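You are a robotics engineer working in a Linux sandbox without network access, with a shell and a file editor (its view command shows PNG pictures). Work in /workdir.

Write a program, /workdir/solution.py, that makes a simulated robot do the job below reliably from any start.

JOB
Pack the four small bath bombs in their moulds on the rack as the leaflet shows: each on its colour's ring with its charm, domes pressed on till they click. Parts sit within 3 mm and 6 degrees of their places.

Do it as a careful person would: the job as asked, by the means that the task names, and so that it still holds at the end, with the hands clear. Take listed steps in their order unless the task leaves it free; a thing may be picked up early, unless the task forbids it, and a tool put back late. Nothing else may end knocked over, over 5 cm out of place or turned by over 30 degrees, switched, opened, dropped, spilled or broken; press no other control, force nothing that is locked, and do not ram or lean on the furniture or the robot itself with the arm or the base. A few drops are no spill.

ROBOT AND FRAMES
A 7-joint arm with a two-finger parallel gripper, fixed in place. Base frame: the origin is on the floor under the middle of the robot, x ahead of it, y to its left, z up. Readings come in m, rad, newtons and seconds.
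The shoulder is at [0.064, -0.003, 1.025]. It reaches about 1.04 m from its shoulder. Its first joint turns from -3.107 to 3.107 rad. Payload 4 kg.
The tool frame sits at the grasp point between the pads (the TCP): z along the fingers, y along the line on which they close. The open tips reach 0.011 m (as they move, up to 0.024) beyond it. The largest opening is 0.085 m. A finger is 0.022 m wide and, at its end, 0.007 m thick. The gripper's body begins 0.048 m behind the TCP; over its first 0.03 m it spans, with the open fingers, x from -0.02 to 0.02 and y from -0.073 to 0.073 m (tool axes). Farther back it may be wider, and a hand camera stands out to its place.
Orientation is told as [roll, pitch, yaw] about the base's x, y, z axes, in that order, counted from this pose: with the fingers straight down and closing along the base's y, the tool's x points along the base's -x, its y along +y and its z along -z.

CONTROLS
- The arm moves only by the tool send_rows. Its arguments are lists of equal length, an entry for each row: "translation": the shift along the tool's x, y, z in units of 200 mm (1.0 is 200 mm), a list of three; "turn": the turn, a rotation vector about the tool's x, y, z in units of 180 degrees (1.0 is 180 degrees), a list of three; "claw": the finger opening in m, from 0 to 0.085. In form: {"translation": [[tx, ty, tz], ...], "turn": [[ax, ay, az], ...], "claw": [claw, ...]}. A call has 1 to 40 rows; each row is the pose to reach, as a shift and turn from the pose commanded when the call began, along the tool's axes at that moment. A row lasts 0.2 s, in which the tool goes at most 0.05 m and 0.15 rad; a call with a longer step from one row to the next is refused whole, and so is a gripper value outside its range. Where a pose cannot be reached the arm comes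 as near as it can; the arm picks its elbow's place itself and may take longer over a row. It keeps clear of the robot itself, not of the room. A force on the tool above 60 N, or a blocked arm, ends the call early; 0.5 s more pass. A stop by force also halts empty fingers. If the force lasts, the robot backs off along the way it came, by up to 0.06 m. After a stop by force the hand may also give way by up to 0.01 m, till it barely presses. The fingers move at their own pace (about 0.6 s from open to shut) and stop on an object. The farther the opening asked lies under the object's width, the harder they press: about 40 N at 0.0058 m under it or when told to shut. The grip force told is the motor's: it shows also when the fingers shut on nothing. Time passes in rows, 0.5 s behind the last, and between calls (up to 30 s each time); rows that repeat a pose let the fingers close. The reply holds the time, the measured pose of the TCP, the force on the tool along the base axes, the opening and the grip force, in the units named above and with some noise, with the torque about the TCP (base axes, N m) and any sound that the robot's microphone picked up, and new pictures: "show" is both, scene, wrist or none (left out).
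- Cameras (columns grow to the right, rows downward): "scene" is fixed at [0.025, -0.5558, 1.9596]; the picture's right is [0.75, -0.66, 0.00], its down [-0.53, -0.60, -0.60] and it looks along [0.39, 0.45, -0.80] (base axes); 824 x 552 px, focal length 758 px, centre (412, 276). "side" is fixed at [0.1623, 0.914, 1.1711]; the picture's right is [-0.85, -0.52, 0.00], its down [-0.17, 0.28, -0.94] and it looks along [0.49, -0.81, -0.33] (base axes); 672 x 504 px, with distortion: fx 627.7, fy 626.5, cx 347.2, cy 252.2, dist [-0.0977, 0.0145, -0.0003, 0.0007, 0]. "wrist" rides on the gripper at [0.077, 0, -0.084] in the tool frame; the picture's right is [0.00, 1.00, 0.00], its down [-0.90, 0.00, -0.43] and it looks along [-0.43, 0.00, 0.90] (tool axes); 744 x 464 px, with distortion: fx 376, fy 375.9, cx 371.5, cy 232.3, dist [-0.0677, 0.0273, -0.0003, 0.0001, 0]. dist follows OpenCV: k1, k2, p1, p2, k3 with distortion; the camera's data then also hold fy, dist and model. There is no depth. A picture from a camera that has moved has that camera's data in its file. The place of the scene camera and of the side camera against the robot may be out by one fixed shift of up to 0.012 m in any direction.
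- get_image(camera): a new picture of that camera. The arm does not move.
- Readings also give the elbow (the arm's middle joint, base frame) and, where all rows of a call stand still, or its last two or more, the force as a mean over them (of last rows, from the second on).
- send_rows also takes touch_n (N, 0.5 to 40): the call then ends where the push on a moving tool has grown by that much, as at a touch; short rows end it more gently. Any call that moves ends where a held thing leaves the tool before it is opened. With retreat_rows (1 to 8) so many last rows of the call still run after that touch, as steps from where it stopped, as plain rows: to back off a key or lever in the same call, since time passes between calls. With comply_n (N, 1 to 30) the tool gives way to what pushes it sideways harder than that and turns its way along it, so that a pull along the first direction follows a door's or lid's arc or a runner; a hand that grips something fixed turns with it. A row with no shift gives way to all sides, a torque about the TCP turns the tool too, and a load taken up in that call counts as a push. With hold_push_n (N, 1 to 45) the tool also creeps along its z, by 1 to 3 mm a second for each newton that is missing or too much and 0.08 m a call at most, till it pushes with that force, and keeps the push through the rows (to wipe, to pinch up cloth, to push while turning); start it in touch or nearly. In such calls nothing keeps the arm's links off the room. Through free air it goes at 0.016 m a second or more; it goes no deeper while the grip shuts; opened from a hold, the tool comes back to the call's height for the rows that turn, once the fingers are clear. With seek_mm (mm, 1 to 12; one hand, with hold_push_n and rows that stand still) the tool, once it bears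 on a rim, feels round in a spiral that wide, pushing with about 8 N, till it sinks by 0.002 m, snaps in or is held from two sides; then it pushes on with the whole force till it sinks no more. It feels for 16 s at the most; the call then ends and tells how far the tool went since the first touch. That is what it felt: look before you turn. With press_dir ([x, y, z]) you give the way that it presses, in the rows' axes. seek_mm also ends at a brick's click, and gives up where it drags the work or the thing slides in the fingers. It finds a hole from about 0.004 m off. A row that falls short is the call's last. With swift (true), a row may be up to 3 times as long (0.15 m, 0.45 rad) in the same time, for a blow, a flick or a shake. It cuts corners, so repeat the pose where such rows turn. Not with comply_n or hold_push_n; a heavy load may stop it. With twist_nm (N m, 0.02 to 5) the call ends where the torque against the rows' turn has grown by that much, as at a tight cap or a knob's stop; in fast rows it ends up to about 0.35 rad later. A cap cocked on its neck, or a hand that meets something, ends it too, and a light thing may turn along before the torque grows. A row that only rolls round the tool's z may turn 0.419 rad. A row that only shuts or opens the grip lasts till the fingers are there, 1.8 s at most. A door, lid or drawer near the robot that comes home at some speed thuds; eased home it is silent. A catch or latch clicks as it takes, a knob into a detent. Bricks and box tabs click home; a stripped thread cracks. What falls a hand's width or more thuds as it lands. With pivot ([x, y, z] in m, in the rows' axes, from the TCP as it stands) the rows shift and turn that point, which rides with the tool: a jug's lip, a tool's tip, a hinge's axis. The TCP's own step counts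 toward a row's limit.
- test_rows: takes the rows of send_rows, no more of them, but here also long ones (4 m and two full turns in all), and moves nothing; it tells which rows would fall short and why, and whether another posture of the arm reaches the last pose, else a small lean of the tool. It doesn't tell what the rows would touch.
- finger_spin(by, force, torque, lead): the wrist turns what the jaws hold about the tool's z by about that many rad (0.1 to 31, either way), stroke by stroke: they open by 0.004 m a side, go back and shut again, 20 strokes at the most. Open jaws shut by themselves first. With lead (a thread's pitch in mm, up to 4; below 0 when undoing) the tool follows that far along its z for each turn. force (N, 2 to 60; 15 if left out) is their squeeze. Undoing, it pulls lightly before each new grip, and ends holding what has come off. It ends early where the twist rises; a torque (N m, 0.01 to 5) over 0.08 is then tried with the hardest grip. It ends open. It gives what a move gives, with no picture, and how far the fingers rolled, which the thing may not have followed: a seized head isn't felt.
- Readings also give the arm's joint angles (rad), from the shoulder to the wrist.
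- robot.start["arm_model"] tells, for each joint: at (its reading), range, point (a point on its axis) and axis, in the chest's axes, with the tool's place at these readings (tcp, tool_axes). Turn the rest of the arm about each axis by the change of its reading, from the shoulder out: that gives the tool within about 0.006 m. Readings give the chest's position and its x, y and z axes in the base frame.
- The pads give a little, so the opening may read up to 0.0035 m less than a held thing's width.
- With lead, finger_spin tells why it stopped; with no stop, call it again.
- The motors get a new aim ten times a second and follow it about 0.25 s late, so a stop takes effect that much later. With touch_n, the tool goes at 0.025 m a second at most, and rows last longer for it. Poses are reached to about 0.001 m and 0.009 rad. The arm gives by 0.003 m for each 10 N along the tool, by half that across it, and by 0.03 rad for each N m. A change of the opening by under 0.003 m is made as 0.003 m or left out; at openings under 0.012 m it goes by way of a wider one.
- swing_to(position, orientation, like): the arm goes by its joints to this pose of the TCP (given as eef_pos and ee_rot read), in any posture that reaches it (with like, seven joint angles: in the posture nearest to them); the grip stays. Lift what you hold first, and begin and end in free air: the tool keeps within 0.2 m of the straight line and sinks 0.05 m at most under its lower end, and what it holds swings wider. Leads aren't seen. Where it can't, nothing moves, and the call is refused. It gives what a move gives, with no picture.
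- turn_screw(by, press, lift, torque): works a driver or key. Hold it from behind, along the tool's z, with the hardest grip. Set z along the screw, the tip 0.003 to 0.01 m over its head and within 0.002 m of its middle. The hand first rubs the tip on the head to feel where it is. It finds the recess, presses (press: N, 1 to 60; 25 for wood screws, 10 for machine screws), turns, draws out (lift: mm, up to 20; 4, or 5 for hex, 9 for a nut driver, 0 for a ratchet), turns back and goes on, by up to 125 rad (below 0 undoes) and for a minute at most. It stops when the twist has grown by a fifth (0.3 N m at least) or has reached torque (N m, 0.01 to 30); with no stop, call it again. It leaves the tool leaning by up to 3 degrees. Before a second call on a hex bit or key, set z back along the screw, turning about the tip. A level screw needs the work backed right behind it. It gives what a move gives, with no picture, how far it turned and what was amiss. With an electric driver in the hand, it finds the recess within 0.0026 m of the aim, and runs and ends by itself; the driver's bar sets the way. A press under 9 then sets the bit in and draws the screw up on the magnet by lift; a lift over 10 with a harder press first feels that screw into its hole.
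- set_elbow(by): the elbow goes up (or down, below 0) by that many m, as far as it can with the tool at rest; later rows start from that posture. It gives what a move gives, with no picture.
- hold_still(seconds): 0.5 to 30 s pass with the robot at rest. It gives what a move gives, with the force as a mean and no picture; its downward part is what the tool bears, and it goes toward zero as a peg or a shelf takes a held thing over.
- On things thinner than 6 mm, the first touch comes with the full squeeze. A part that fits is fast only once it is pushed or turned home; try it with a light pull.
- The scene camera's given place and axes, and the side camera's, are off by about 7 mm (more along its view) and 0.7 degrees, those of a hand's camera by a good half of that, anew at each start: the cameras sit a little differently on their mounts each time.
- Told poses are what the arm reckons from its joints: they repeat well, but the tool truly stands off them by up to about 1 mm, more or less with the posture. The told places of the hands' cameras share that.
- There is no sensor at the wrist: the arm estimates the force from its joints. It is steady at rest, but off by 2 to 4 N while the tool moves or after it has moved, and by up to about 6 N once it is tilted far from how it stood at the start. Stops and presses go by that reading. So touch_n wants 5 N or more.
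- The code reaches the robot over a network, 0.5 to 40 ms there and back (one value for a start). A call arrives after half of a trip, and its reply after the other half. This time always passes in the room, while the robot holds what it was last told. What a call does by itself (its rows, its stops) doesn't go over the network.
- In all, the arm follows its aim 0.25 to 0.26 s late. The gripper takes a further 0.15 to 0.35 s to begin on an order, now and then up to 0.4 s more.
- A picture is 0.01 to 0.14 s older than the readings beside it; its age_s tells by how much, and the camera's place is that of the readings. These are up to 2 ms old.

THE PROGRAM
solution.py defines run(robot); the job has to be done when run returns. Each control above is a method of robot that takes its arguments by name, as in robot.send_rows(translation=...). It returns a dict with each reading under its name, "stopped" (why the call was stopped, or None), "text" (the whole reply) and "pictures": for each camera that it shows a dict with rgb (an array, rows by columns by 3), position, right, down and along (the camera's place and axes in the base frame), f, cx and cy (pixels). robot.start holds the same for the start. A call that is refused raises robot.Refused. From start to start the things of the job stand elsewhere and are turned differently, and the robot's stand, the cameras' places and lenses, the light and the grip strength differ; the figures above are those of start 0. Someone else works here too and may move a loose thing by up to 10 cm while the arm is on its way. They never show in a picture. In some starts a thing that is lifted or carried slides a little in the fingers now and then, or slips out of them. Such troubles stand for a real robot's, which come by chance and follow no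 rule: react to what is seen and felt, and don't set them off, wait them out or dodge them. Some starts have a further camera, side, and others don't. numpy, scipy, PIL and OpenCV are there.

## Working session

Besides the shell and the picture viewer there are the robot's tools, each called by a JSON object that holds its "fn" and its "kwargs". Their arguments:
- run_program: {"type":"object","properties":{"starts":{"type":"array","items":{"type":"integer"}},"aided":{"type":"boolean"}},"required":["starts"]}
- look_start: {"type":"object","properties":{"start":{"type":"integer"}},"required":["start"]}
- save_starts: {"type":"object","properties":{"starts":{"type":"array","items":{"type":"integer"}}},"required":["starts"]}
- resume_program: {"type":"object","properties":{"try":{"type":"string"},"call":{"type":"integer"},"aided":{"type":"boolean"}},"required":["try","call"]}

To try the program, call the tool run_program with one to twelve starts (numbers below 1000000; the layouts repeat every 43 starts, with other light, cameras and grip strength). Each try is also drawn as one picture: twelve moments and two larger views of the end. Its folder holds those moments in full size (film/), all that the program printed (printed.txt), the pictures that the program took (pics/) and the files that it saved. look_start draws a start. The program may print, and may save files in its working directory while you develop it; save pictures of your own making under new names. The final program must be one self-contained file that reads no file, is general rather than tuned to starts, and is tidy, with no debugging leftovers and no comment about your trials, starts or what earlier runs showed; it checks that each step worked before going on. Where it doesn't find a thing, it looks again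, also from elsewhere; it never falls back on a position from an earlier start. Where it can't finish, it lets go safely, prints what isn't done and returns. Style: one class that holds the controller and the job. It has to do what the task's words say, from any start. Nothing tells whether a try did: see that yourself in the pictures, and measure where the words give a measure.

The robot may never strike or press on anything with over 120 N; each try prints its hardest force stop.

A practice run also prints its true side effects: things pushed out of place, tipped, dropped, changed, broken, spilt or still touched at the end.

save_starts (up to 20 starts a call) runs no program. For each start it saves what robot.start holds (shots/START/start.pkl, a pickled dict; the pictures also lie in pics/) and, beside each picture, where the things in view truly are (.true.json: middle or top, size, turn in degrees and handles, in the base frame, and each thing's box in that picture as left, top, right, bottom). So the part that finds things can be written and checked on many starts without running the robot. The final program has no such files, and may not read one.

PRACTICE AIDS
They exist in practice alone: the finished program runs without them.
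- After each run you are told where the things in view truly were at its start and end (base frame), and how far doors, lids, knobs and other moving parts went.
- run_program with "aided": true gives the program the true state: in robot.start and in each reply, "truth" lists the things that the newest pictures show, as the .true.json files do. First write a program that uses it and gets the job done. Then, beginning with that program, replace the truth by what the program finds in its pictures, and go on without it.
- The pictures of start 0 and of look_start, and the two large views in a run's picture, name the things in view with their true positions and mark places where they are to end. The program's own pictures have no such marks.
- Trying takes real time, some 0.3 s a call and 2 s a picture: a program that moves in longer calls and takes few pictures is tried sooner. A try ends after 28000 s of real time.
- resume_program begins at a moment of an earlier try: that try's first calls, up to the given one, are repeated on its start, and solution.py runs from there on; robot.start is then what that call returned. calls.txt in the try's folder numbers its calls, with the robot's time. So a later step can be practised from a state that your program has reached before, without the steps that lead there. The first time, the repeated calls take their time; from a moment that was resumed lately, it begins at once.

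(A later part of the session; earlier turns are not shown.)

```bash
cd /workdir && cat src/5_job.py
```

```text
    # ------------------------------------------------------------------ finding things

    def lookouts(self):
        """Shots from high over the table, a stretch at a time."""
        for y, yaw in ((0.0, -20), (0.2, -10), (-0.25, -45), (0.35, 10), (-0.1, -100)):
            self.travel(pose([0.56 - 0.2 * abs(y), y, SHOULDER[2] + 0.075],
                             rot(UP * yaw * DEG) @ rot([0, 5 * DEG, 0]) @ FINGERS_DOWN), show="wrist")
            yield self.snap()

    def survey(self):
        """Find the rack and the leaflet, and what to keep out of. False if there is no rack to be seen."""
        for shot in self.lookouts():
            if self.rack is None:
                rack = self.spot_rack(shot, self.table + np.arange(-0.045, 0.09, 0.03))
                if rack is None:
                    continue
                self.balance_white(shot, rack)
                self.rack, first = self.fit_rack(shot, rack, 0.03)[0], shot
                self.table = self.rack.p[2] - RACK_HEIGHT
            self.leaflet = self.spot_leaflet(shot)
            if self.leaflet:
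                break
        if self.rack is None:
            return False
        self.keep_outs = [self.block(pose(self.rack.p + [ahead + 0.5, left, 0]), [0.5, half], height)
                          for ahead, left, half, height in ((0.11, 0, 1, 0.05), (0.12, -0.38, 0.28, 0.16), (0.25, 0, 1, 0.45))]
        self.calibrate([first])
        return True

    def calibrate(self, shots):
        """Measure the camera's mount on the rings, and the table's height by touching the rack's middle."""
        for _ in range(3):
            for distance, wrist in ((0.3, 2.6), (0.24, 1.4), (0.3, 0.0), (0.25, -1.4)):
                shots.append(self.look(self.rack.p, distance, shots[1:], (0.085, 0.085), wrist=wrist))
                self.track_rack(shots[-1:])
            shots = [shot for shot in shots if self.fit_rack(shot, self.rack)[1] > 0.5] or shots
            seen, support = self.fit_mount(shots, self.rack, 0.02)
            if support > 0.6 and len(shots) > 2:
                break
            shots = shots[-1:]
        self.rack, self.table = pose(seen.p, seen.R), seen.p[2] - RACK_HEIGHT
        self.balance_white(shots[-1], seen)
        height = self.feel(0 * UP, 12 * MM)
        if height is not None and abs(height) < 6 * MM:
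            seen.p[2] += height - abs(self.tool.R[2, :2]) @ [11 * MM, 7 * MM]
            self.fit_mount(shots, seen, 0.1 * MM)
            self.rack.p[2], self.table = seen.p[2], seen.p[2] - RACK_HEIGHT
        self.rise(0.03)

    def feel(self, spot, beyond):
        """Bring the shut fingertips down on a spot in the rack's frame. Gives how far above it they touched, or None."""
        point = placed(self.rack, spot)
        yaw, outward = combinations(np.arange(0, 360, 15), np.arange(0, 30, 2)).T * DEG
        turns = rot(outward[:, None] * unit(np.cross(point - SHOULDER, UP))) @ rot(yaw[:, None] * UP) @ FINGERS_DOWN
        places = point - self.tip(0) * turns[:, :, 2]
        k = np.argmin(self.pose_cost(places, turns) + self.room_cost(places + 0.02 * UP, turns, 0, 0, self.obstacles())
                      + 0.01 * self.wrist_travel(places, turns))
        if not self.come_over(pose(places[k] + 0.03 * UP, turns[k]), 0.0):
            return None
        goal = pose(placed(self.rack, spot) - self.tip(0) * self.tool.R[:, 2], self.tool.R)
        if self.move(pose(goal.p + 0.01 * UP, goal.R), touch_n=TOUCH_N):
            self.move(pose(goal.p - beyond * UP, goal.R), 2 * MM, touch_n=TOUCH_N)
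        height = self.tool.p[2] - goal.p[2]
        return height if self.stopped or height > 3 * MM - beyond else None

    def come_over(self, goal, opening=OPEN):
        """Go to a pose over the rack, following the rack if it is moved meanwhile. Gives a shot from there, or None."""
        local, looked = joined(inverse(self.rack), goal), False
        for _ in range(5):
            if not self.travel(joined(self.rack, local), opening, show="wrist"):
                break
            shot = self.snap()
            if not self.track_rack([shot]) and not looked:
                looked = self.find_rack_again()
            elif np.linalg.norm(placed(self.rack, local.p) - self.tool.p) < 8 * MM:
                return shot
        return None

    def carry_along(self, old, new, half):
        """A rack or tray has moved: so have the parts on it."""
        change = joined(new, inverse(old))
        for part in self.parts:
            if (abs((part.p - old.p) @ old.R)[:2] < half).all() and not (self.held and part is self.held.part):
                vars(part).update(vars(joined(change, part)))

    def track_rack(self, shots):
        """Find the rack anew in the last of these shots that shows it. False if none does."""
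        for shot in reversed(shots):
            rack, support = self.fit_rack(shot, self.rack)
            if support < 0.4:
                rack = self.spot_rack(shot, [self.rack.p[2]])
                rack, support = self.fit_rack(shot, rack) if rack else (None, 0)
            if support >= 0.4:
                self.carry_along(self.rack, rack, RACK_HALF)
                self.rack = rack
                return True
        return False

    def find_rack_again(self):
        """The rack is not in the hand's view any more: look for it from above, then from high up."""
        return (self.track_rack([self.look(self.rack.p, 0.32, extent=(0.12, 0.12))])
                or any(self.track_rack([shot]) for shot in self.lookouts()))

    def track_tray(self, shot):
        tray = self.tray and self.fit_tray(shot, self.tray) or self.spot_tray(shot)
        if tray and self.tray:
            self.carry_along(self.tray, tray, TRAY_HALF)
        self.tray = tray or self.tray

    def stations(self):
        """Where to look for parts: on both sides of the rack, then all round."""
        return [np.append(self.rack.p[:2] + shift, self.table) for shift in
                ((-0.03, -0.29), (-0.06, 0.27), (-0.06, 0.0), (-0.08, 0.5), (0.1, 0.0), (-0.06, -0.5), (0.1, -0.25))]

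    def take_stock(self, middle, wanted=None):
        """Look at a stretch of the table from two sides and note the loose parts; gives doubtful ones of the wanted name."""
        shots, doubtful = [], []
        for distance in (0.33, 0.3):
            shots.append(self.look(middle, distance, shots, (0.09, 0.18)))
        if middle[1] > self.rack.p[1] + 0.1:
            self.track_tray(shots[0])
        for name in dict.fromkeys(self.part_name(*step) for step in STEPS if step not in self.packed):
            for place in self.spot_parts(name, shots, middle, 0.25):
                found = self.fit_part(name, shots, pose(place), LOOSE, search=True)
                if found and found.support > 0.7 and getattr(found, "misfit", 0) < 1.6 and self.is_plausible(name, found.p):
                    self.note(Record(name=name, p=found.p, R=found.R))
                    if name not in RIMS:
                        break
                elif name == wanted:
                    doubtful.append(Record(name=name, **vars(pose(place))))
        return doubtful[:3]

    def is_plausible(self, name, places):
        """Whether a loose part can lie at these places: at a likely height, and not where a cup or a packed part is."""
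        height = places[..., 2] - self.table - HALF_HEIGHT[self.kind(name)]
        likely = (height > -6 * MM) & (height < np.where(self.on_rack(places, 30 * MM), 72 * MM, 30 * MM))
        if self.leaflet:
            local = (places - self.leaflet.p) @ self.leaflet.R
            likely &= (local[..., 2] > 10 * MM) | (abs(local[..., 0] - LEAFLET_MIDDLE[0]) > LEAFLET_HALF[0])
        for part in self.parts:
            if self.is_packed(part) and part.name == name:
                likely &= np.linalg.norm(places - part.p, axis=-1) > 10 * MM
            elif name == "dome" and part.name == "cup":
                likely &= np.linalg.norm(places - part.p - UP * (RIMS["cup"][1] - RIMS["dome"][1]), axis=-1) > 25 * MM
        return likely

    def note(self, part):
        """Enter a part in the list, in place of what was known of it."""
        self.parts = [other for other in self.parts if other.name != part.name or self.is_packed(other)
                      or part.name in RIMS and np.linalg.norm(other.p - part.p) > 30 * MM] + [part]

    def is_packed(self, part):
        return any(part is other for other in self.packed.values())

    def on_rack(self, places, margin=10 * MM):
        return (abs((places - self.rack.p) @ self.rack.R)[..., :2] < RACK_HALF + margin).all(-1)

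    def inspect(self, part, settled=False):
        """Measure a part from close by; a settled one is known to a few millimetres and degrees. False if it is not there."""
        shots, found, name = [], None, part.name
        while len(shots) < (6 if name in SYMMETRY else 4) and not self.is_sure(found):
            guess = found or part
            shots.append(self.look(guess.p, 0.18, shots, without=part, slant=30 * DEG * (name == "dome")))
            if len(shots) == 1 and self.on_rack(part.p):
                self.track_rack(shots)
            if len(shots) < 2 + (name in SYMMETRY and not settled):
                continue
            found = self.fit_part(name, shots, part, NEAR) if settled else None
            if not self.is_sure(found):
                places = self.spot_parts(name, shots, guess.p, 0.03) + [guess.p]
                found = self.fit_part(name, shots, pose(places[0], guess.R), LOOSE, search=True) or found
            if name in RIMS and not self.is_sure(found):
                found = self.spot_fallen(name, shots, guess.p) or found
            if found and not self.is_plausible(name, found.p) or not (found or places[1:]):
                return False
        if found is None or name in RIMS and not found.sure:
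            return False
        part.p, part.R = found.p, found.R
        return True

    @staticmethod
    def is_sure(found):
        return found is not None and found.sure

    def find(self, name, near):
        """The loose part of this name that is nearest to a place, measured afresh; None if none is found anywhere."""
        near = near.copy()
        for station in [None, near] + self.stations():
            doubtful = [] if station is None else self.take_stock(np.append(station[:2], self.table), name)
            known = [part for part in self.parts if part.name == name and not self.is_packed(part)]
            for part in sorted(known, key=lambda other: np.linalg.norm(other.p - near)) + doubtful:
                there = self.inspect(part)
                self.parts = [other for other in self.parts if other is not part]
                if there:
                    self.note(part)
                    return part
                if station is None:
                    near[:] = part.p
                    break
        return None

    # ------------------------------------------------------------------ handling

    def seat(self, name, colour):
        return joined(self.rack, pose(RINGS[colour] + UP * SEAT_HEIGHT[self.kind(name)]))

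    @staticmethod
    def on_seat(part, seat):
        return np.linalg.norm(part.p - seat.p) < 6 * MM and tilt(part.R) < 20 * DEG

    def misplacement(self, part, colour):
        """How far a part is from its seat, as a share of what is allowed; a charm's lean is the least sure figure."""
        seat = self.seat(part.name, colour)
        return max(np.linalg.norm(part.p - seat.p) / PLACE_TOLERANCE,
                   self.turn_between(part.name, seat.R, part.R, 0.65) / TURN_TOLERANCE)

    @staticmethod
    def way_out(tool):
        """The steepest way up that runs along the pads."""
        return unit(UP - tool.R[:, 1] * tool.R[2, 1])

    def back_off(self, part):
        self.move(pose(self.tool.p + self.way_out(self.tool) * self.depth(part), self.tool.R), 8 * MM)

    def depth(self, part):
        """From how far above the hand comes down slowly on a part."""
        return 2 * HALF_HEIGHT[self.kind(part.name)] + 10 * MM

    def is_still_there(self, part):
        seen = self.fit_part(part.name, [self.snap()], part, SHIFTED)
        return seen is not None and np.linalg.norm(seen.p - part.p) < 2.5 * MM

    def see_in_hand(self, shot):
        """Measure how the held part sits in the fingers now."""
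        local = Record(**{**vars(shot), "eye": joined(inverse(self.tool), shot.eye)})
        name = self.held.part.name
        seen = self.fit_part(name, [local], self.held.pose, RIM_IN_HAND if name in RIMS else IN_HAND)
        if self.is_sure(seen):
            self.held.pose = pose(seen.p, seen.R)

    def pick(self, part, plan, wary):
        """Close the fingers on a part. False if it has been moved meanwhile or is not felt between them."""
        goal = joined(part, plan.grasp)
        if not self.travel(pose(goal.p + self.way_out(goal) * self.depth(part), goal.R), plan.width + plan.spare):
            return False
        self.move(goal, 5 * MM, touch_n=TOUCH_N, show="wrist")
        expected = joined(inverse(self.tool), part)
        if np.linalg.norm(self.tool.p - goal.p) < 2.5 * MM and (not wary or self.is_still_there(part)):
            self.set_claw(plan.width - SQUEEZE)
            if self.grip > 8 and abs(self.width - plan.width) < 4.5 * MM:
                expected.p[1] = inverse(plan.grasp).p[1]
                self.held = Record(part=part, pose=expected, width=max(plan.width, self.width),
                                   points=placed(expected, self.surface_points(part.name)))
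                return True
            self.set_claw(plan.width + plan.spare)
        self.back_off(part)
        return False

    def holding(self):
        """Whether the part is still between the fingers; if not, it is noted as lying a little way back on their path."""
        if self.held and (self.grip < 4 or "left the tool" in (self.stopped or "")):
            behind = (self.came_from - self.tool.p)[:2]
            behind = unit(behind) * min(np.linalg.norm(behind), 0.025)
            vars(self.held.part).update(vars(pose(np.append(self.tool.p[:2] + behind, self.table + 0.03))))
            self.held = None
        return self.held is not None

    def put(self, target, colour):
        """Carry the held part to its target and let go of it there. False unless it now sits on its seat."""
        part = self.held.part
        seated = target.seated and self.put_on_seat(target, colour)
        if not seated and self.holding():
            self.lay_down(Record(p=part.p, R=part.R, lift=0) if target.seated else target)
        if not self.holding():
            return False
        self.let_go()
        return seated

    def over(self, target):
        """The tool's pose with the held part some way above a target."""
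        goal = joined(target, inverse(self.held.pose))
        return pose(goal.p + UP * self.depth(self.held.part), goal.R)

    def put_on_seat(self, target, colour):
        """Lower the held part into its seat, trying a little to each side where it meets an edge. False if it stays out."""
        name, turn = self.held.part.name, self.rack.R.T @ target.R
        for nudge in [0 * UP, 0 * UP] + list(circle(1.3 * MM, count=4)):
            shot = self.holding() and self.come_over(self.over(pose(self.aim(name, colour), self.rack.R @ turn)))
            if self.holding() and shot:
                self.see_in_hand(shot)
                if self.set_down(pose(self.aim(name, colour) + nudge, self.rack.R @ turn), target.lift):
                    return True
        return False

    def lay_down(self, target):
        """Set the held part down on a spot off the rack, or where it hangs if the arm does not get there."""
        for _ in range(2):
            if self.holding() and self.travel(self.over(target), show="wrist") and self.holding():
                self.see_in_hand(self.snap())
                self.set_down(target, target.lift)
                return
        if self.holding():
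            self.lower()

    def lower(self):
        """Bring the held part straight down till it rests on something."""
        height = placed(self.tool, self.held.points)[:, 2].min() - self.table
        self.move(pose(self.tool.p - UP * height, self.tool.R), touch_n=TOUCH_N)

    def let_go(self):
        held, self.held = self.held, None
        vars(held.part).update(vars(joined(self.tool, held.pose)))
        self.set_claw(held.width + RELEASE)
        self.back_off(held.part)

    def aim(self, name, colour):
        """Where a part has to go: a charm's peg aims between its seat and the hole of the ball."""
        seat = self.seat(name, colour).p
        if name in SYMMETRY:
            seat[:2] += 0.6 * (placed(self.packed["ball", colour], UP * BALL_RADIUS / 2) - seat)[:2]
        return seat

    def set_down(self, target, lift):
        """Lower the held part on its target, or to within lift of it. False if it meets something before it is there."""
        turn = target.R @ self.held.pose.R.T
        goal = pose(target.p - turn @ self.held.pose.p, turn)
        above = pose(goal.p + UP * 12 * MM, goal.R)
        for _ in range(3):
            self.move(above, 5 * MM, touch_n=TOUCH_N)
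            if self.stopped or np.linalg.norm((self.tool.p - above.p)[:2]) < 0.5 * MM:
                break
        if not self.stopped:
            self.move(pose(goal.p + UP * (lift - 1.5 * MM), goal.R), 2 * MM, touch_n=TOUCH_N)
        return self.tool.p[2] < goal.p[2] + lift + 3 * MM

    def press(self, dome, colour):
        """Feel for a dome on its seat, and press it down with the shut fingertips till it clicks. False if it isn't there."""
        clicks = self.clicks
        height = self.feel(RINGS[colour] + UP * (SEAT_HEIGHT["dome"] + HALF_HEIGHT["dome"]), 8 * MM)
        if height is not None:
            dome.p, dome.R = self.seat("dome", colour).p + UP * max(height, 0), self.rack.R
            spot, rest = self.tool, self.force[2]
            for _ in range(14 if height < 6 * MM else 0):
                if self.clicks > clicks or self.force[2] - rest > PRESS_N or not self.move(
                        pose(np.append(spot.p[:2], self.tool.p[2] - 4 * MM), spot.R)):
                    break
        self.rise(0.05)
        return height is not None

    # ------------------------------------------------------------------ the job

    @staticmethod
    def part_name(stage, colour):
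        return {"ball": colour + " ball", "charm": CHARMS[colour]}.get(stage, stage)

    def bring(self, stage, colour):
        """Get one part on its seat, and a dome pressed on. False if that did not work out."""
        name, part, balked, clicks = self.part_name(stage, colour), None, 0, self.clicks
        near = self.tray.p if self.tray and stage not in RIMS else self.seat(name, colour).p
        for attempt in range(ATTEMPTS + 1):
            part = part or self.find(name, near)
            if part is None:
                return False
            if self.clicks > clicks if stage == "dome" else self.misplacement(part, colour) < min(0.7 + 0.04 * attempt, 1):
                self.packed[stage, colour] = part
                return True
            plan = self.plan(part, self.seat(name, colour))
            if attempt == ATTEMPTS or balked and plan is None:
                return False
            wary = balked < 2 and not (stage == "dome" and self.on_rack(part.p))
            picked = plan is not None and self.pick(part, plan, wary)
            balked = 0 if picked else balked + 1
            settled = picked and self.put(plan.target, colour)
            seat, near = self.seat(name, colour), part.p
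            if stage == "dome":
                known = self.clicks > clicks or np.linalg.norm((near - seat.p)[:2]) < 25 * MM and self.press(part, colour)
            else:
                known = settled and self.inspect(part, True)
            part = part if known else None
        return False

    def review(self, stage):
        """Look over a finished step; a part that has left its seat since counts as loose again."""
        shots = []
        for _ in range(2):
            shots.append(self.look(self.rack.p + UP * SEAT_HEIGHT[stage], 0.22, shots, (0.07, 0.07)))
        self.track_rack(shots)
        for colour in CHARMS:
            part = self.packed[stage, colour]
            seen = self.fit_part(part.name, shots, part, NEAR)
            if seen is None or self.misplacement(Record(name=part.name, p=seen.p, R=seen.R), colour) > 0.8:
                del self.packed[stage, colour]
                if self.inspect(part, True) and self.misplacement(part, colour) < 1:
                    self.packed[stage, colour] = part

    def finish(self, stage):
        """Do one step of the leaflet on all four rings, the far ones first. False if a ring is left without its part."""
        for _ in range(3):
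            todo = [colour for colour in CHARMS if (stage, colour) not in self.packed]
            todo.sort(key=lambda colour: -self.seat(stage, colour).p[0])
            if all([self.bring(stage, colour) for colour in todo]) and stage != "dome":
                self.review(stage)
            if all((stage, colour) in self.packed for colour in CHARMS):
                self.parts = [part for part in self.parts if self.is_packed(part) or self.kind(part.name) != stage]
                return True
        return False

    def pack(self):
        self.go_home()
        if self.survey():
            for station in self.stations()[:2]:
                self.take_stock(station)
            for stage in STAGES:
                if not self.finish(stage):
                    break

    def run(self):
        try:
            self.pack()
        except (ArithmeticError, ValueError, cv2.error) as error:
            print("A measurement could not be worked out:", error)
        if self.holding():
            self.lower()
            self.let_go()
        self.go_home()
        self.set_claw(OPEN)
        undone = [f"{stage} on the {colour} ring" for stage, colour in STEPS if (stage, colour) not in self.packed]
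        print("Not done: " + ", ".join(undone) if undone else "All four bath bombs are packed.")


def run(robot):
    BathBombPacker(robot).run()
```

```bash
cd /workdir && cat src/4_plan.py && cat tmp/dbg.py && cat tmp/off.py && cat tmp/ed.py tmp/mk.py
```

```text
    # ------------------------------------------------------------------ planning views and grasps

    def look(self, target, distance, others=(), extent=(0.035, 0.035), without=None, slant=0.0, wrist=None):
        """Take a shot of a place from about this slant, and from another side than the other shots; wrist asks for a roll."""
        ways = np.vstack([UP] + [circle(np.sin(angle), np.cos(angle), 12) for angle in np.array([15, 30, 45]) * DEG])
        yaw, pitch, outward = combinations(np.arange(0, 360, 15), [25, 12, 0], [0, 12, 25]).T * DEG
        hinge = unit(np.cross(target - SHOULDER, UP))
        turns = rot(outward[:, None] * hinge) @ rot(yaw[:, None] * UP) @ rot(pitch[:, None] * [0, 1, 0]) @ FINGERS_DOWN
        way, turn = combinations(range(len(ways)), range(len(turns))).astype(int).T
        ways, turns = ways[way], turns[turn]
        eyes = target + distance * ways
        places = eyes - turns @ CAMERA_AT
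        local = (target + circle(1.0, count=8) * [*extent, 0] - eyes[:, None]) @ turns @ CAMERA_AXES
        x, y = np.moveaxis(local[..., :2] / np.maximum(local[..., 2:], 1e-3), -1, 0)
        outside = np.max([abs(x) - 0.85, -0.55 - y, y - 0.2, 0 * x], 0)
        shade = np.linalg.norm((places - 0.11 * turns[:, :, 2] - target)[:, :2], axis=1)
        slack = self.slack(places, turns)
        unwanted = (0.3 if wrist is None else 5) * self.wrist_travel(places, turns, wrist)
        cost = (30 * outside.mean(1) + (x * x + y * y).mean(1) + 1.5 * np.exp(-(shade / 0.08) ** 2)
                + ((np.arccos(ways[:, 2]) - slant) / (50 * DEG if others else 25 * DEG)) ** 2 + 2 * ramp(slack, 1, 0.4)
                + unwanted + 0.5 * tilt(turns @ FINGERS_DOWN) ** 2)
        for shot in others:
            cost += 5 * np.exp(-(np.linalg.norm(ways - unit(shot.eye.p - target), axis=1) / 0.55) ** 2)
        best = np.argsort(np.where(slack > 0.4, cost, cost + 100))[:500]
        obstacles = self.obstacles(without)
        sight = target + ways[best, None] * np.arange(0.035, 0.12, 0.015)[:, None]
        cost = (cost[best] + 100 * (slack[best] <= 0.4) + 3 * ramp(self.gap(sight, obstacles).min(1), 0.012, -0.005)
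                + 200 * ramp(self.hand_gap(places[best], turns[best], OPEN, self.obstacles()), 0.015, -0.05)
                + 50 * ramp(self.hand_gap(places[best], turns[best], OPEN, self.keep_outs), 0.0, -0.05))
        k = best[cost.argmin()]
        self.travel(pose(places[k], turns[k]), show="wrist")
        return self.snap()

    def snap(self):
        """A shot from where the hand is, with the picture that came with the last move if there is one."""
        if self.picture is None:
            self.picture = self.robot.get_image(camera="wrist")["pictures"]["wrist"]
        return self.develop(self.picture)

    def contacts(self, name, closing):
        """For each closing direction across a part: the outermost contacts (along, across), two on each side."""
        kind = self.kind(name)
        if kind != "charm":
            return np.tile(RADIUS[kind] * np.array([(1, 0), (1, 0), (-1, 0), (-1, 0)]), (len(closing), 1, 1))
        outline = self.charm_model(name).edges[0]
        along, across = closing @ outline.T, np.cross(UP, closing) @ outline.T
        found = []
        for side in (1, -1):
            extreme = side * (side * along).max(1)
            touching = np.where(abs(along - extreme[:, None]) < 0.25 * MM, across, np.nan)
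            found += [np.c_[extreme, np.nanmin(touching, 1)], np.c_[extreme, np.nanmax(touching, 1)]]
        return np.stack(found, 1)

    def grasps(self, part):
        """The ways to take a part where it lies: tool poses in the part's frame, with widths and costs."""
        charm = self.kind(part.name) == "charm"
        low, high = GRIP_BAND[self.kind(part.name)]
        spin, pitch = combinations(np.arange(0, 360, 5 if charm else 10), np.arange(-180, 180, 7.5)).T * DEG
        closing = np.c_[np.cos(spin), np.sin(spin), 0 * spin]
        across = np.cross(UP, closing)
        approach = -np.cos(pitch)[:, None] * UP + np.sin(pitch)[:, None] * across
        turns = np.stack([np.cross(closing, approach), closing, approach], -1)
        contacts = self.contacts(part.name, closing)
        width = contacts[:, 0, 0] - contacts[:, 2, 0]
        skew = np.maximum(contacts[:, 0, 1] - contacts[:, 3, 1], contacts[:, 2, 1] - contacts[:, 1, 1]).clip(0) / width
        points = contacts[..., :1] * closing[:, None] + contacts[..., 1:] * across[:, None] + UP * (low + high) / 2
        usable = ((approach @ part.R[2] < -np.cos(MOST_SLANT)) & (abs(closing @ part.R[2]) < 0.45) & (skew < 0.25)
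                  & (self.slack(part.p, part.R @ turns) > 0.2))
        depths = np.array([1.3, 0.8, 0.5, 0.15] + [-0.15] * charm) * (high - low) / 2
        shifts = np.array([-8, -4, 0, 4, 8] if charm else [0]) * MM
        k, depth, shift = combinations(np.flatnonzero(usable), depths, shifts).T
        k = k.astype(int)
        turns, width, points = turns[k], width[k], points[k]
        tips = points.mean(1) + turns[:, :, 2] * depth[:, None] + turns[:, :, 0] * shift[:, None]
        band = np.linspace(low - high, high - low, 16)[:, None] / 2 * UP
        on_pad = (points[:, :, None] + band - tips[:, None, None]) @ turns[:, None]
        cover = ((abs(on_pad[..., 0]) < 10 * MM) & (on_pad[..., 2] < 0)).mean(2).min(1) * (high - low)
        cost = ((skew[k] / 0.12) ** 2 + (np.maximum(8 * MM - cover, 0) / (2.5 * MM)) ** 2 + (shift / (8 * MM)) ** 2
                + 0.5 * (tilt(turns @ FINGERS_DOWN) / (45 * DEG)) ** 2)
        keep = cover > 2.9 * MM
        places = tips - turns[:, :, 2] * self.tip(width)[:, None]
        found = Record(p=places[keep], R=turns[keep], width=width[keep], cost=cost[keep])
        if charm and abs(part.R[2, 2]) < 0.6:
            return Record(**{key: np.concatenate([vars(found)[key], more])
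                             for key, more in vars(self.face_grasps()).items()})
        return found

    def face_grasps(self):
        """The ways to take a charm that lies on its edge by its face and the end of its peg."""
        spin, side, depth, shift = combinations(np.arange(0, 360, 7.5) * DEG, [-1, 1], np.arange(-1.5, 5, 1.5) * MM,
                                                np.arange(-8, 9, 4) * MM).T
        approach, closing = np.c_[np.cos(spin), np.sin(spin), 0 * spin], side[:, None] * UP
        across, width = np.cross(closing, approach), PLATE + PEG_LENGTH
        return Record(p=approach * (depth - self.tip(width))[:, None] + across * shift[:, None],
                      R=np.stack([across, closing, approach], -1), width=width + 0 * spin,
                      cost=4 + (depth / (3 * MM) - 1.5) ** 2 + (shift / (6 * MM)) ** 2)

    def pose_cost(self, places, turns):
        """The cost of tool poses: their slant, how near the arm's limits they are, and whether the like was blocked."""
        slack, slant, blocked = self.slack(places, turns), tilt(turns @ FINGERS_DOWN), False
        for snag in self.snags:
            alike = (turns * snag.R).sum((-2, -1)) > 1 + 2 * np.cos(20 * DEG)
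            blocked = blocked | alike & (np.linalg.norm(places - snag.p, axis=-1) < 25 * MM)
        cost = (slant / (25 * DEG)) ** 2 + 2 * ramp(slack, 1, 0.45) + 25 * blocked
        return np.where((slack > 0.45) & (slant < MOST_SLANT), cost, np.inf)

    def room_cost(self, places, turns, width, spare, obstacles):
        """The cost of how near the hand comes to things, with the fingers on a part and open round it."""
        near = [thing for thing in obstacles if self.gap(places[::20], [thing]).min() < 0.13]
        gap = np.minimum(self.hand_gap(places, turns, width, near), self.hand_gap(places, turns, width + spare, near))
        return (np.where(gap > 0.3 * MM, 4 * ramp(gap, 3 * MM, 0) ** 2 + 0.5 * ramp(gap, 8 * MM, 0), np.inf)
                + 20 * ramp(self.hand_gap(places, turns, width + spare, self.keep_outs), 0, -0.03))

    def surface_points(self, name):
        """Points that span a part, in its own frame."""
        kind = self.kind(name)
        if kind == "charm":
            return self.charm_model(name).corners
        return np.vstack([circle(radius * MM, z * MM, 12) for radius, z in OUTER_CIRCLES[kind]])

    def seat_targets(self, part, seat):
        """Poses on the seat, each with its turns; a charm may also go in turned wrongly, to be taken again from above."""
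        period = 360 / SYMMETRY.get(part.name, 24)
        yaws = np.union1d(np.arange(0, 360, period), np.arange(0, 360, 15))
        costs = np.where(yaws % period == 0, 0, np.inf if self.on_seat(part, seat) else 8)
        return [Record(p=seat.p, R=seat.R, yaws=yaws * DEG, costs=costs + lift / MM, lift=lift, seated=True)
                for lift in np.array([0, 1.5, 3, 5]) * MM]

    def rest_targets(self, part):
        """Poses on a free spot, more upright than the part is now or turned about, to take it anew from there."""
        spots = np.append(part.p[:2], self.table + TRAY_FLOOR)[None]
        if self.tray:
            lane = combinations([17 * MM], np.arange(-0.1, 0.11, 0.025), [TRAY_FLOOR - TRAY_RIM])
            spots = np.vstack([spots, placed(self.tray, lane)])
        obstacles, rim = self.obstacles(part), circle(RADIUS[self.kind(part.name)], 10 * MM, 12)
        room = (np.minimum(self.gap(spots[:, None] + rim, obstacles).min(1), 5 * MM)
                + 0.1 * np.minimum(self.gap(spots + UP * 0.05, obstacles), 0.04)
                - 0.003 * np.linalg.norm(spots - SHOULDER, axis=1) - MM * (np.arange(len(spots)) == 0))
        turns = [np.eye(3), part.R] + [rot([lean, 0, 0]) @ rot(UP * spin) for lean, spin in
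                                       combinations([45, 75, 82, 90], np.arange(0, 360, 15)) * DEG
                                       if lean < tilt(part.R) - 20 * DEG]
        yaws, points = np.arange(0, 360, 20) * DEG, self.surface_points(part.name)
        return [Record(p=spots[room.argmax()] - UP * (points @ R[2]).min(), R=R, yaws=yaws, lift=lift, seated=False,
                       costs=0 * yaws + 15 + tilt(R) / (4 * DEG) + lift / (2 * MM))
                for R in turns for lift in (0, 3 * MM, 6 * MM)]

    def plan(self, part, seat):
        """The cheapest grasp and target for a part: on its seat if the hand can do that, else on a free spot."""
        grasps, obstacles = self.grasps(part), self.obstacles(part)
        places, turns = placed(part, grasps.p), part.R @ grasps.R
        grasps.cost += self.pose_cost(places, turns) + 0.1 * self.wrist_travel(places, turns)
        grasps.spare = np.zeros(len(places))
        usable = np.flatnonzero(np.isfinite(grasps.cost))
        for k in np.array_split(usable, len(usable) // 1000 + 1) if len(usable) else []:
            wide, narrow = (self.room_cost(places[k], turns[k], grasps.width[k], spare, obstacles) for spare in SPARES)
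            grasps.cost[k] += np.minimum(wide, narrow + 1)
            grasps.spare[k] = np.where(wide < narrow + 1, *SPARES)
        best = Record(cost=1e3, grasp=None)
        for target in self.seat_targets(part, seat) + self.rest_targets(part):
            slant = tilt(target.R @ grasps.R @ FINGERS_DOWN)
            hopeful = (slant < MOST_SLANT) & (grasps.cost + target.costs.min() < best.cost)
            if hopeful.any():
                best = self.pair_up(Record(**{key: v[hopeful] for key, v in vars(grasps).items()}), target, obstacles, best)
        return best if best.grasp else None

    def pair_up(self, grasps, target, obstacles, best):
        """Improve on a plan with some grasp and some turn of this target; pairs are checked from the likeliest on."""
        beneath = [thing for thing in obstacles if self.gap(target.p - UP * np.arange(0, 0.08, 0.004)[:, None], [thing]).min() < 0]
        offsets, turns, middle = grasps.p @ target.R.T, target.R @ grasps.R, target.p + UP * target.lift
        spins = rot(target.yaws[:, None] * UP)
        places, spun = middle + offsets @ np.swapaxes(spins, 1, 2), spins[:, None] @ turns
        costs = grasps.cost + target.costs[:, None] + self.pose_cost(places, spun)
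        bounds = costs + self.room_cost(middle + offsets, turns, grasps.width, RELEASE, beneath)
        order = np.argsort(bounds, axis=None)
        for start in range(0, min(len(order), 30000), 500):
            t, g = np.unravel_index(order[start:start + 500], costs.shape)
            if bounds[t[0], g[0]] > best.cost - 0.3:
                break
            total = costs[t, g] + self.room_cost(places[t, g], spun[t, g], grasps.width[g], RELEASE, obstacles)
            t, g = t[total.argmin()], g[total.argmin()]
            if total.min() < best.cost:
                best = Record(grasp=pose(grasps.p[g], grasps.R[g]), width=grasps.width[g], spare=grasps.spare[g], cost=total.min(),
                              target=Record(p=target.p, R=spins[t] @ target.R, lift=target.lift, seated=target.seated))
        return best


# ---------------------------------------------------------------- practice only
import pickle, time, traceback
DROP, SEED, LAST, NEV = {}, 0, 'dome', 14
#SETTINGS
STAGES = STAGES[:STAGES.index(LAST) + 1]


class Recorder:
    def __init__(s, robot):
        s.robot, s.start, s.Refused, s.log = robot, robot.start, robot.Refused, []
        s.keep('start', {}, robot.start)

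    def keep(s, name, kw, r):
        r = dict(r)
        r['pictures'] = {k: {a: b for a, b in v.items() if a != 'rgb'} for k, v in (r.get('pictures') or {}).items()}
        s.log.append((name, kw, r))

    def __getattr__(s, name):
        def call(**kw):
            try:
                r = getattr(s.robot, name)(**kw)
            except s.Refused as e:
                s.log.append((name, kw, {'refused': str(e)})); print('!! REFUSED', name, e); raise
            s.keep(name, kw, r)
            return r
        return call


def mm(v): return str(np.round(np.asarray(v) * 1000, 1).tolist()).replace(' ', '')


class Debug(BathBombPacker):
    truth, now, events = [], 0, []

    def say(s, *a, loud=False):
        line = f'{len(s.robot.log) - 1:3d} {s.now:5.0f} ' + ' '.join(map(str, a))
        print(line)
        if loud: s.events.append(line)

    def absorb(s, r):
        super().absorb(r); s.now = r['time']
        if r.get('truth'): s.truth = r['truth']
        for l in r.get('text', '').splitlines():
            if l.startswith('heard'): s.say('    ', l, loud='snap' not in l)
        if s.stopped and 'as much as was asked' not in s.stopped: s.say('  ! stopped', s.stopped[:70], loud=True)

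    def tr(s, name, p):
        T = [t for t in s.truth if all(w in t['name'].split() for w in name.split()) and 'large' not in t['name']]
        return min(T, key=lambda t: np.linalg.norm(t['centre'] - p)) if T else None

    def cmp(s, name, q):
        t = s.tr(name, q.p); o = f'{name} {mm(q.p)} t{tilt(q.R) / DEG:.1f}' + (f' y{heading(q.R) / DEG:.0f}' if name in SYMMETRY else '')
        return o + (f" | err {mm(q.p - t['centre'])} t{t['tilt']}" + (f" y{t['yaw']:.0f}" if name in SYMMETRY else '') if t else '')

    def survey(s):
        r = super().survey()
        if r: s.say('rack', mm(s.rack.p), round(heading(s.rack.R) / DEG, 1), 'table', mm(s.table), 'mount', mm(s.mount), 'white', s.white, 'leaflet', s.leaflet and mm(s.leaflet.p))
        return r

    def travel(s, goal, *a, **k):
        s.carrying = s.held is not None; r = super().travel(goal, *a, **k); s.carrying = False
        if not r: s.say('  ! travel failed', mm(goal.p), mm(s.tool.p - goal.p), loud=not s.stopped)
        return r

    carrying, rng, drops = False, None, 0

    def command(s, control, **a):
        s.rng = s.rng or np.random.default_rng(int(np.abs(s.robot.start['eef_pos']).sum() * 1e6) + SEED)
        if s.carrying and s.held and len(a.get('claw', [])) > 6 and s.rng.random() < DROP.get(s.kind(s.held.part.name), 0):
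            n = len(a['claw']); k = int(s.rng.integers(2, n - 2)) if s.rng.random() < .4 else int(s.rng.integers(n // 2, n - 2))
            for key in ('translation', 'turn', 'claw'): a[key] = a[key][:k + 3]
            a['claw'][k:] = [float(min(s.width + .012, .085))] * len(a['claw'][k:])
            super().command(control, **a); s.stopped = 'the held thing left the tool'; s.drops += 1
            s.say('  TEST DROP', s.held.part.name, mm(s.tool.p), s.cmp(s.held.part.name, pose(np.append(s.tool.p[:2], .77)))); return False
        return super().command(control, **a)

    def go_home(s):
        s.say('  home', loud=bool(s.rack) and len(s.packed) < 16); return super().go_home()

    def fit_mount(s, shots, *a):
        r = super().fit_mount(shots, *a); s.say('  mount', len(shots), round(r[1], 2), mm(s.mount), loud=r[1] < .6); return r

    def holding(s):
        was = s.held; r = super().holding()
        if was and not r: s.say('  ! lost', was.part.name, mm(s.tool.p), loud=True)
        return r

    def feel(s, p, b):
        r = super().feel(p, b); s.say('  feel', r and mm(r), mm(s.tool.p + s.tip(0) * s.tool.R[:, 2] - placed(s.rack, p)), 'lean', round(tilt(s.tool.R @ FINGERS_DOWN) / DEG), s.force); return r

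    def take_stock(s, m, *a):
        r = super().take_stock(m, *a); s.say('stock', mm(m), 'tray', s.tray and mm(s.tray.p), loud=len(s.packed) > 0)
        for q in s.parts:
            if np.linalg.norm((q.p - m)[:2]) < .3 and not s.is_packed(q): s.say('     ', s.cmp(q.name, q))
        return r

    def track_rack(s, shots):
        old = s.rack; r = super().track_rack(shots)
        if not r or np.linalg.norm(s.rack.p - old.p) > .0007: s.say('  rack', r, mm(s.rack.p - old.p), loud=not r or np.linalg.norm(s.rack.p - old.p) > .003 and len(s.packed) > 0)
        return r

    def fit_part(s, name, shots, guess, spread, search=False):
        s.last = f = super().fit_part(name, shots, guess, spread, search); s.nviews = len(shots)
        return f

    def spot_fallen(s, kind, shots, middle):
        t = time.process_time(); s.last = r = super().spot_fallen(kind, shots, middle)
        s.say('  fallen', r and s.cmp(kind, r), s.qual(), f'cpu {time.process_time() - t:.1f}', loud=True); return r

    def qual(s):
        return ' '.join(f'{k}={float(v):.2f}' for k, v in vars(s.last).items() if k not in ('p','R','views')) + f" n{len(getattr(s.last, 'views', ''))}" if s.last else 'none'

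    def inspect(s, part, *a, **k):
        r = super().inspect(part, *a, **k); s.say('  inspect', r, s.nviews, s.cmp(part.name, part), s.qual(), loud=not r); return r

    def misplacement(s, part, colour):
        m = super().misplacement(part, colour); seat = s.seat(part.name, colour)
        if m < 100 and np.linalg.norm(part.p - seat.p) < .02:
            s.say('  misplacement', part.name, round(m, 2), mm(part.p - seat.p), round(s.turn_between(part.name, seat.R, part.R) / DEG, 1), loud=m > .7)
        return m

    def plan(s, part, seat):
        t = time.process_time(); r = super().plan(part, seat)
        if r:
            g = joined(part, r.grasp); e = joined(r.target, r.grasp)
            s.say(f'  plan cost {r.cost:.1f} w {mm(r.width)} spare {mm(r.spare)} lean {tilt(g.R @ FINGERS_DOWN) / DEG:.0f}->{tilt(e.R @ FINGERS_DOWN) / DEG:.0f}',
                  f'seated {r.target.seated} lift {mm(r.target.lift)} cpu {time.process_time() - t:.1f}', loud=not r.target.seated)
        else: s.say('  ! no plan', part.name, loud=True)
        return r

    def see_in_hand(s, shot):
        e = s.held.pose; super().see_in_hand(shot); r = s.held.pose; n = s.held.part.name
        s.say('  in hand', mm(r.p - e.p), round(s.turn_between(n, r.R, e.R) / DEG, 1), s.qual(), s.cmp(n, joined(s.tool, r)))

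    def is_still_there(s, part):
        r = super().is_still_there(part); s.say('  at grasp', r, s.last and mm(s.last.p - part.p), s.qual(), s.cmp(part.name, part), loud=not r); return r

    def set_claw(s, o):
        super().set_claw(o); s.say('    claw', mm(o), mm(s.width), s.grip)

    def pick(s, part, plan, *a):
        r = super().pick(part, plan, *a)
        if not r: s.say('  ! pick failed', part.name, loud=True)
        return r

    def move(s, goal, *a, **k):
        r = super().move(goal, *a, **k)
        if k.get('touch_n') or s.force[2] > 8: s.say('    guarded', 'free' if r else 'TOUCH', mm(s.tool.p - goal.p), s.force)
        return r

    def set_down(s, target, *a):
        r = super().set_down(target, *a); s.say('  set down', r, mm(joined(s.tool, s.held.pose).p - target.p), loud=not r); return r

    def press(s, d, seat):
        c = s.clicks; r = super().press(d, seat); s.say('  press', r, s.clicks - c, loud=s.clicks == c); return r

    def review(s, st):
        s.say('REVIEW', st); super().review(st)

    def bring(s, stage, colour):
        s.say('BRING', stage, colour); r = super().bring(stage, colour)
        if not r: s.say('!! FAILED', stage, colour, loud=True)
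        return r


def run(robot):
    rec = Recorder(robot); b = Debug(rec)
    try:
        b.run()
    except Exception:
        print(traceback.format_exc()[-600:])
    print('EVENTS'); print('\n'.join(e[:110] for e in b.events[:NEV])); print('packed', len(b.packed), 'calls', len(rec.log), 'pics', sum(bool(r.get('pictures')) for _, _, r in rec.log), 'time', b.now)
    pickle.dump(rec.log, open('log.pkl', 'wb'))
# offline harness
from tmp.ds import *
from tmp.mk import source
import time
open('/workdir/tmp/built.py','w').write(source())
from tmp.built import *
from scipy.spatial.transform import Rotation
if not hasattr(BathBombPacker,'tip'):
    BathBombPacker.tip=staticmethod(lambda w: 0.011+np.sqrt(0.0575**2-(w/2-0.0055)**2)-0.044)
def blank():
    b=BathBombPacker.__new__(BathBombPacker); b.mount=np.zeros(6); b.white=np.array([190.,180,165]); b.table=.74; b.leaflet=None; b.tray=None; b.rack=None; b.parts={}; b.models={}; return b
def dev(b,r):
    c=r['pictures']['wrist']; R=Rotation.from_euler('xyz',r['ee_rot']).as_matrix()@FINGERS_DOWN
    b.tool=pose(c['position']-R@CAMERA_AT,R); b.width=r['width']; s=b.develop(c); s.truth=r.get('truth'); s.tag=r.get('tag'); s.tool=b.tool; return s
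def ready(s):
    b=blank(); b.mount,b.white,b.rack=pickle.load(open('tmp/CAL.pkl','rb'))[s]; b.rack=pose(*b.rack); b.table=b.rack.p[2]-.018
    return b,[dev(b,r) for r in load(s)]
def draw(im,shot,P,col=(0,255,0),k=1,o=(0,0)):
    for u,v in (BathBombPacker.project(shot,P)-o)*k: cv2.circle(im,(int(round(u)),int(round(v))),1,col,-1)
def sub(p,*pairs):
    s=open(p).read()
    for a,b in zip(pairs[::2],pairs[1::2]):
        assert s.count(a)==1,(p,a,s.count(a)); s=s.replace(a,b)
    open(p,'w').write(s)
import glob,sys
def source(): return ''.join(open(f).read().rstrip('\n')+'\n\n' for f in sorted(glob.glob('/workdir/src/[0-9]_*.py'))).rstrip('\n')+'\n'
if __name__=='__main__':
    s=source()
    if 'dbg' in sys.argv[1:]: s+=open('/workdir/tmp/dbg.py').read().replace('#SETTINGS','\n'.join(sys.argv[2:]))
    open('/workdir/solution.py','w').write(s); compile(s,'solution.py','exec'); print(len(s.splitlines()),'lines')
```

```bash
cd /workdir && cat src/2_vision.py
```

```text
    # ------------------------------------------------------------------ pictures

    def develop(self, picture):
        """Turn a wrist picture into a shot: the image, its camera, and where the fingers hide it."""
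        u, _, vt = np.linalg.svd(np.array([picture["right"], picture["down"], picture["along"]]).T)
        shot = Record(raw=picture["rgb"], told=pose(picture["position"], u @ vt), maps={},
                      focal=np.array([picture["f"], picture.get("fy", picture["f"])]),
                      centre=np.array([picture["cx"], picture["cy"]]),
                      lens=np.array(picture.get("dist", np.zeros(5)), float))
        shot.eye = self.mounted(shot, self.mount)
        along = shot.eye.R[:, 2]
        shot.middle = shot.eye.p + along * (self.table - shot.eye.p[2]) / min(along[2], -0.3)
        shot.free = np.zeros(shot.raw.shape[:2], np.float32)
        shot.free[4:-4, 4:-4] = 1
        half, tip = self.width / 2, self.tip(self.width)
        for side in (-1, 1):
            pad = combinations([-0.012, 0.012], [half - 0.001, half + 0.009], [tip + 0.001, tip - 0.05])
            link = combinations([-0.02, 0.02], [half + 0.004, half + 0.02], [tip - 0.03, tip - 0.07])
            knuckle = combinations([-0.02, 0.02], [0.08], [-0.04, -0.06])
            for corners in (pad, np.vstack([link, knuckle])):
                pixels = self.project(shot, placed(self.tool, corners * [1, side, 1]))
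                cv2.fillConvexPoly(shot.free, cv2.convexHull(pixels.round().astype(np.int32)), 0)
        return shot

    @staticmethod
    def mounted(shot, mount):
        """The camera's pose, corrected by how it sits on its mount."""
        return pose(placed(shot.told, mount[:3]), shot.told.R @ rot(mount[3:6]))

    @staticmethod
    def project(shot, points, eye=None):
        eye = eye or shot.eye
        local = (points - eye.p) @ eye.R
        flat = np.clip(local[..., :2] / np.maximum(local[..., 2:], 1e-3), -2, 2)
        r2 = (flat * flat).sum(-1, keepdims=True)
        return shot.centre + shot.focal * flat * (1 + r2 * (shot.lens[0] + r2 * shot.lens[1]))

    @staticmethod
    def rays(shot, pixels):
        flat = bent = (pixels - shot.centre) / shot.focal
        for _ in range(5):
            r2 = (flat * flat).sum(-1, keepdims=True)
            flat = bent / (1 + r2 * (shot.lens[0] + r2 * shot.lens[1]))
        return unit(np.concatenate([flat, np.ones_like(r2)], -1)) @ shot.eye.R.T

    def feature(self, shot, name):
        """A map of the picture: a colour's likelihood, a ring's chroma, paleness, brightness or bright lines."""
        if name in shot.maps:
            return shot.maps[name]
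        if name == "rgb":
            result = cv2.GaussianBlur(shot.raw / self.white.astype(np.float32), (0, 0), 0.9)
        elif name == "hsv":
            result = cv2.cvtColor(self.feature(shot, "rgb"), cv2.COLOR_RGB2HSV)
        elif name == "contrast":
            result = np.log(self.feature(shot, "rgb") + 0.1)
        elif name == "dark":
            result = -self.feature(shot, "contrast").mean(2)
        elif name == "pale":
            result = self.feature(shot, "contrast").min(2)
        elif name == "lines":
            tops = cv2.morphologyEx(self.feature(shot, "pale"), cv2.MORPH_TOPHAT, np.ones((7, 7)))
            result = cv2.GaussianBlur(ramp(tops, 0.03, 0.15), (0, 0), 1.0)
        elif name == "broad lines":
            result = cv2.GaussianBlur(cv2.dilate(self.feature(shot, "lines"), np.ones((5, 5))), (0, 0), 1.5)
        elif name in RINGS:
            rgb = self.feature(shot, "rgb")
            pure = cv2.cvtColor(np.float32([[[COLOURS[name + " ring"][0] % 360, 1, 1]]]), cv2.COLOR_HSV2RGB)[0, 0]
            result = rgb @ unit(pure - pure.mean()) / (cv2.blur(rgb.max(2), (25, 25)) + 0.05)
        else:
            result = self.likeness(self.feature(shot, "hsv"), *COLOURS[name])
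        shot.maps[name] = result.astype(np.float32)
        return shot.maps[name]

    @staticmethod
    def likeness(hsv, hue, tolerance, least, most):
        h, s, v = cv2.split(hsv)
        return (ramp(abs(wrap(h - hue, 360)), tolerance + 3, tolerance - 3) * ramp(v, 0.04, 0.1)
                * ramp(s, least - 0.07, least + 0.07) * ramp(s, most + 0.07, most - 0.07))

    def vote(self, shot, name, spots, points):
        """For a template of points put at each spot: the feature's mean there, and the share in view."""
        pixels = self.project(shot, spots[:, None] + points)
        free = sample(shot.free, pixels)
        return (sample(self.feature(shot, name), pixels) * free).sum(1) / (free.sum(1) + 1e-6), free.mean(1)

    def trace(self, shot, reach, loop, name, mark, shown=True):
        """Look across a closed curve, within reach pixels, for a feature's ridge, outward fall or any edge."""
        pixels = self.project(shot, loop)
        along = np.roll(pixels, -1, 0) - np.roll(pixels, 1, 0)
        normal = unit(along[:, ::-1] * [1, -1])
        zoom = max(0.17 / np.linalg.norm(loop[0] - shot.eye.p), 1.0)
        normal *= zoom * np.sign((normal * (pixels - pixels.mean(0))).sum())
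        offsets = np.arange(-reach - 3, reach + 3.1, 0.5)
        across = pixels[:, None] + offsets[:, None] * normal[:, None]
        profile = sample(self.feature(shot, name), across)
        if mark == "ridge":
            answer = 2.5 * (profile[:, 6:-6] - np.maximum(profile[:, :-12], profile[:, 12:]))
        elif mark == "fall":
            answer = profile[:, 3:-9] - profile[:, 9:-3]
        else:
            answer = np.linalg.norm(profile[:, 3:-9] - profile[:, 9:-3], axis=2)
        offsets = offsets[6:-6]
        best = offsets[(answer * (1 - 0.5 * (offsets / reach) ** 2)).argmax(1)]
        answer = answer * (abs(offsets - best[:, None]) <= 2.5)
        strength = answer.max(1)
        weight = np.maximum(answer - strength[:, None] / 2, 1e-9)
        shift = weight @ offsets / weight.sum(1)
        free = shown & (sample(shot.free, across).min(1) > 0.5)
        return Record(pixels=pixels + shift[:, None] * normal, normal=normal / zoom ** 2, free=free,
                      strength=strength, found=free & (strength > 0.07))

    def fit_curves(self, shots, curves, spread, reaches, start=0.0, eye=lambda shot, x: shot.eye):
        """Fit a model's curves to the shots; curves(x, shot) lists (loop, feature, mark).

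        Gives the change x of the model, and the share of the curves in view that the pictures bear out.
        """
        def misses(x):
            loops = [(shot, curve[0]) for shot in shots for curve in curves(x, shot)]
            return np.concatenate([((self.project(shot, loop, eye(shot, x)) - t.pixels) * t.normal).sum(1)[t.found]
                                   for (shot, loop), t in zip(loops, traces)])

        x = np.zeros(len(spread)) + start
        for reach in reaches:
            traces = [self.trace(Record(**{**vars(shot), "eye": eye(shot, x)}), reach, *curve)
                      for shot in shots for curve in curves(x, shot)]
            x = solve(lambda y: misses(y) / max(0.7, reach / 4), x, np.asarray(spread))
        free = np.concatenate([t.free for t in traces])
        return x, (abs(misses(x)) < 1.0).sum() / max(free.sum(), 0.4 * len(free))

    # ------------------------------------------------------------------ rack, tray and leaflet

    def spot_rack(self, shot, heights):
        """Search a picture for the four rings lying level at one of these heights."""
        step, best = 4 * MM, Record(score=0.45, pose=None)
        for z in heights:
            span = np.arange(-0.3, 0.3, step)
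            spots = combinations(shot.middle[0] + span, shot.middle[1] + span, [z])
            maps = {}
            for colour in RINGS:
                ring = self.vote(shot, colour + " ring", spots, circle(34 * MM, count=12))[0]
                beyond = self.vote(shot, colour + " ring", spots, circle(43 * MM, count=12))[0]
                maps[colour] = (ring - beyond).reshape(len(span), -1).astype(np.float32)
            for yaw in np.arange(0, 360, 3) * DEG:
                R, total = rot(UP * yaw), 0
                for colour, votes in maps.items():
                    dx, dy, _ = R @ RINGS[colour] / step
                    total = total + cv2.warpAffine(votes, np.array([[1, 0, -dy], [0, 1, -dx]]), votes.shape) / 4
                if total.max() > best.score:
                    best = Record(score=total.max(), pose=pose(spots[total.argmax()], R))
        return best.pose

    @staticmethod
    def ring_curves(rack, scale=1.0):
        return [(placed(rack, (circle(RING_OUTER) + at) * scale), colour, "fall") for colour, at in RINGS.items()]

    def fit_rack(self, shot, guess, height_spread=1e-6):
        x, support = self.fit_curves([shot], lambda x, _: self.ring_curves(nudged(guess, x)),
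                                     [0.02, 0.02, height_spread, 1e-6, 1e-6, 0.2], (8, 4, 3))
        return nudged(guess, x), support

    def fit_mount(self, shots, rack, height_spread):
        """Find how the camera sits on its mount from several pictures of the rings."""
        x, support = self.fit_curves(shots, lambda x, _: self.ring_curves(nudged(rack, x)),
                                     [0.02, 0.02, height_spread, 1e-5, 1e-5, 0.2] + [0.006] * 3 + [0.01] * 3,
                                     (16, 12, 8, 4, 3), eye=lambda shot, x: self.mounted(shot, self.mount + x[6:]))
        self.mount = self.mount + x[6:]
        for shot in shots:
            shot.eye = self.mounted(shot, self.mount)
        return nudged(rack, x), support

    def balance_white(self, shot, rack):
        pixels = self.project(shot, placed(rack, np.vstack([circle(5 * MM), circle(12 * MM)])))
        self.white = np.median(sample(shot.raw, pixels), 0)
        shot.maps.clear()

    @staticmethod
    def tray_outline(margin=0.0):
        edge = circle(1.0, count=160)[:, :2] * TRAY_HALF
        edge = edge / abs(edge / TRAY_HALF).max(1, keepdims=True)
        core = np.clip(edge, TRAY_CORNER - TRAY_HALF, TRAY_HALF - TRAY_CORNER)
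        return np.c_[core + unit(edge - core) * (TRAY_CORNER + margin), np.zeros(len(edge))]

    def fit_tray(self, shot, guess):
        x, support = self.fit_curves(
            [shot], lambda x, _: [(placed(nudged(guess, x), self.tray_outline()), "pale", "fall")],
            [0.01, 0.01, 1e-5, 1e-5, 1e-5, 0.1], (10, 5, 3))
        return nudged(guess, x) if support > 0.4 else None

    def spot_tray(self, shot):
        """Search a picture for the white tray that holds the balls and charms."""
        spots = self.floor_spots(shot.middle, 0.2, 8 * MM, [self.table + TRAY_RIM])
        inner, outer = self.tray_outline(-7 * MM)[::5], self.tray_outline(7 * MM)[::5]
        best = Record(score=0.5, pose=None)
        for yaw in np.arange(-30, 31, 3) * DEG:
            R = rot(UP * yaw)
            inside, share = self.vote(shot, "pale", spots, inner @ R.T)
            score = (inside - self.vote(shot, "pale", spots, outer @ R.T)[0]) * np.minimum(share / 0.8, 1)
            if score.max() > best.score:
                best = Record(score=score.max(), pose=pose(spots[score.argmax()], R))
        return best.pose and self.fit_tray(shot, best.pose)

    def spot_leaflet(self, shot):
        """Search a picture for the leaflet's panel of four rings; its z axis points out of the face."""
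        R = rot(UP * -90 * DEG) @ rot([90 * DEG - LEAFLET_LEAN, 0, 0])
        spots = self.floor_spots(shot.middle, 0.35, 4 * MM, [self.table + PANEL_HEIGHT])
        score = 0
        for colour, at in RINGS.items():
            points = (circle(34 * MM, count=10) + at) * PANEL_SCALE @ R.T
            score = score + np.prod(self.vote(shot, colour + " ring", spots, points), 0) ** 0.5 / 4
        guess = pose(spots[score.argmax()], R)
        x, support = self.fit_curves([shot], lambda x, _: self.ring_curves(nudged(guess, x), PANEL_SCALE),
                                     [0.02, 0.02, 1e-5, 1e-5, 1e-5, 0.2], (6, 4, 3))
        return nudged(guess, x) if score.max() > 0.55 and support > 0.6 else None

    def behind_leaflet(self, shot, spots):
        if self.leaflet is None:
            return np.zeros(len(spots), bool)
        eye, local = (shot.eye.p - self.leaflet.p) @ self.leaflet.R, (spots - self.leaflet.p) @ self.leaflet.R
        on_face = eye + (local - eye) * eye[2] / (eye[2] - local[:, 2:])
        return (local[:, 2] < 0) & (abs(on_face[:, :2] - LEAFLET_MIDDLE) < LEAFLET_HALF).all(1)

    @staticmethod
    def floor_spots(middle, radius, step, heights):
        span = np.arange(-radius, radius, step)
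        spots = combinations(span, span, heights)
        return spots[np.hypot(spots[:, 0], spots[:, 1]) < radius] + middle * [1, 1, 0]
```

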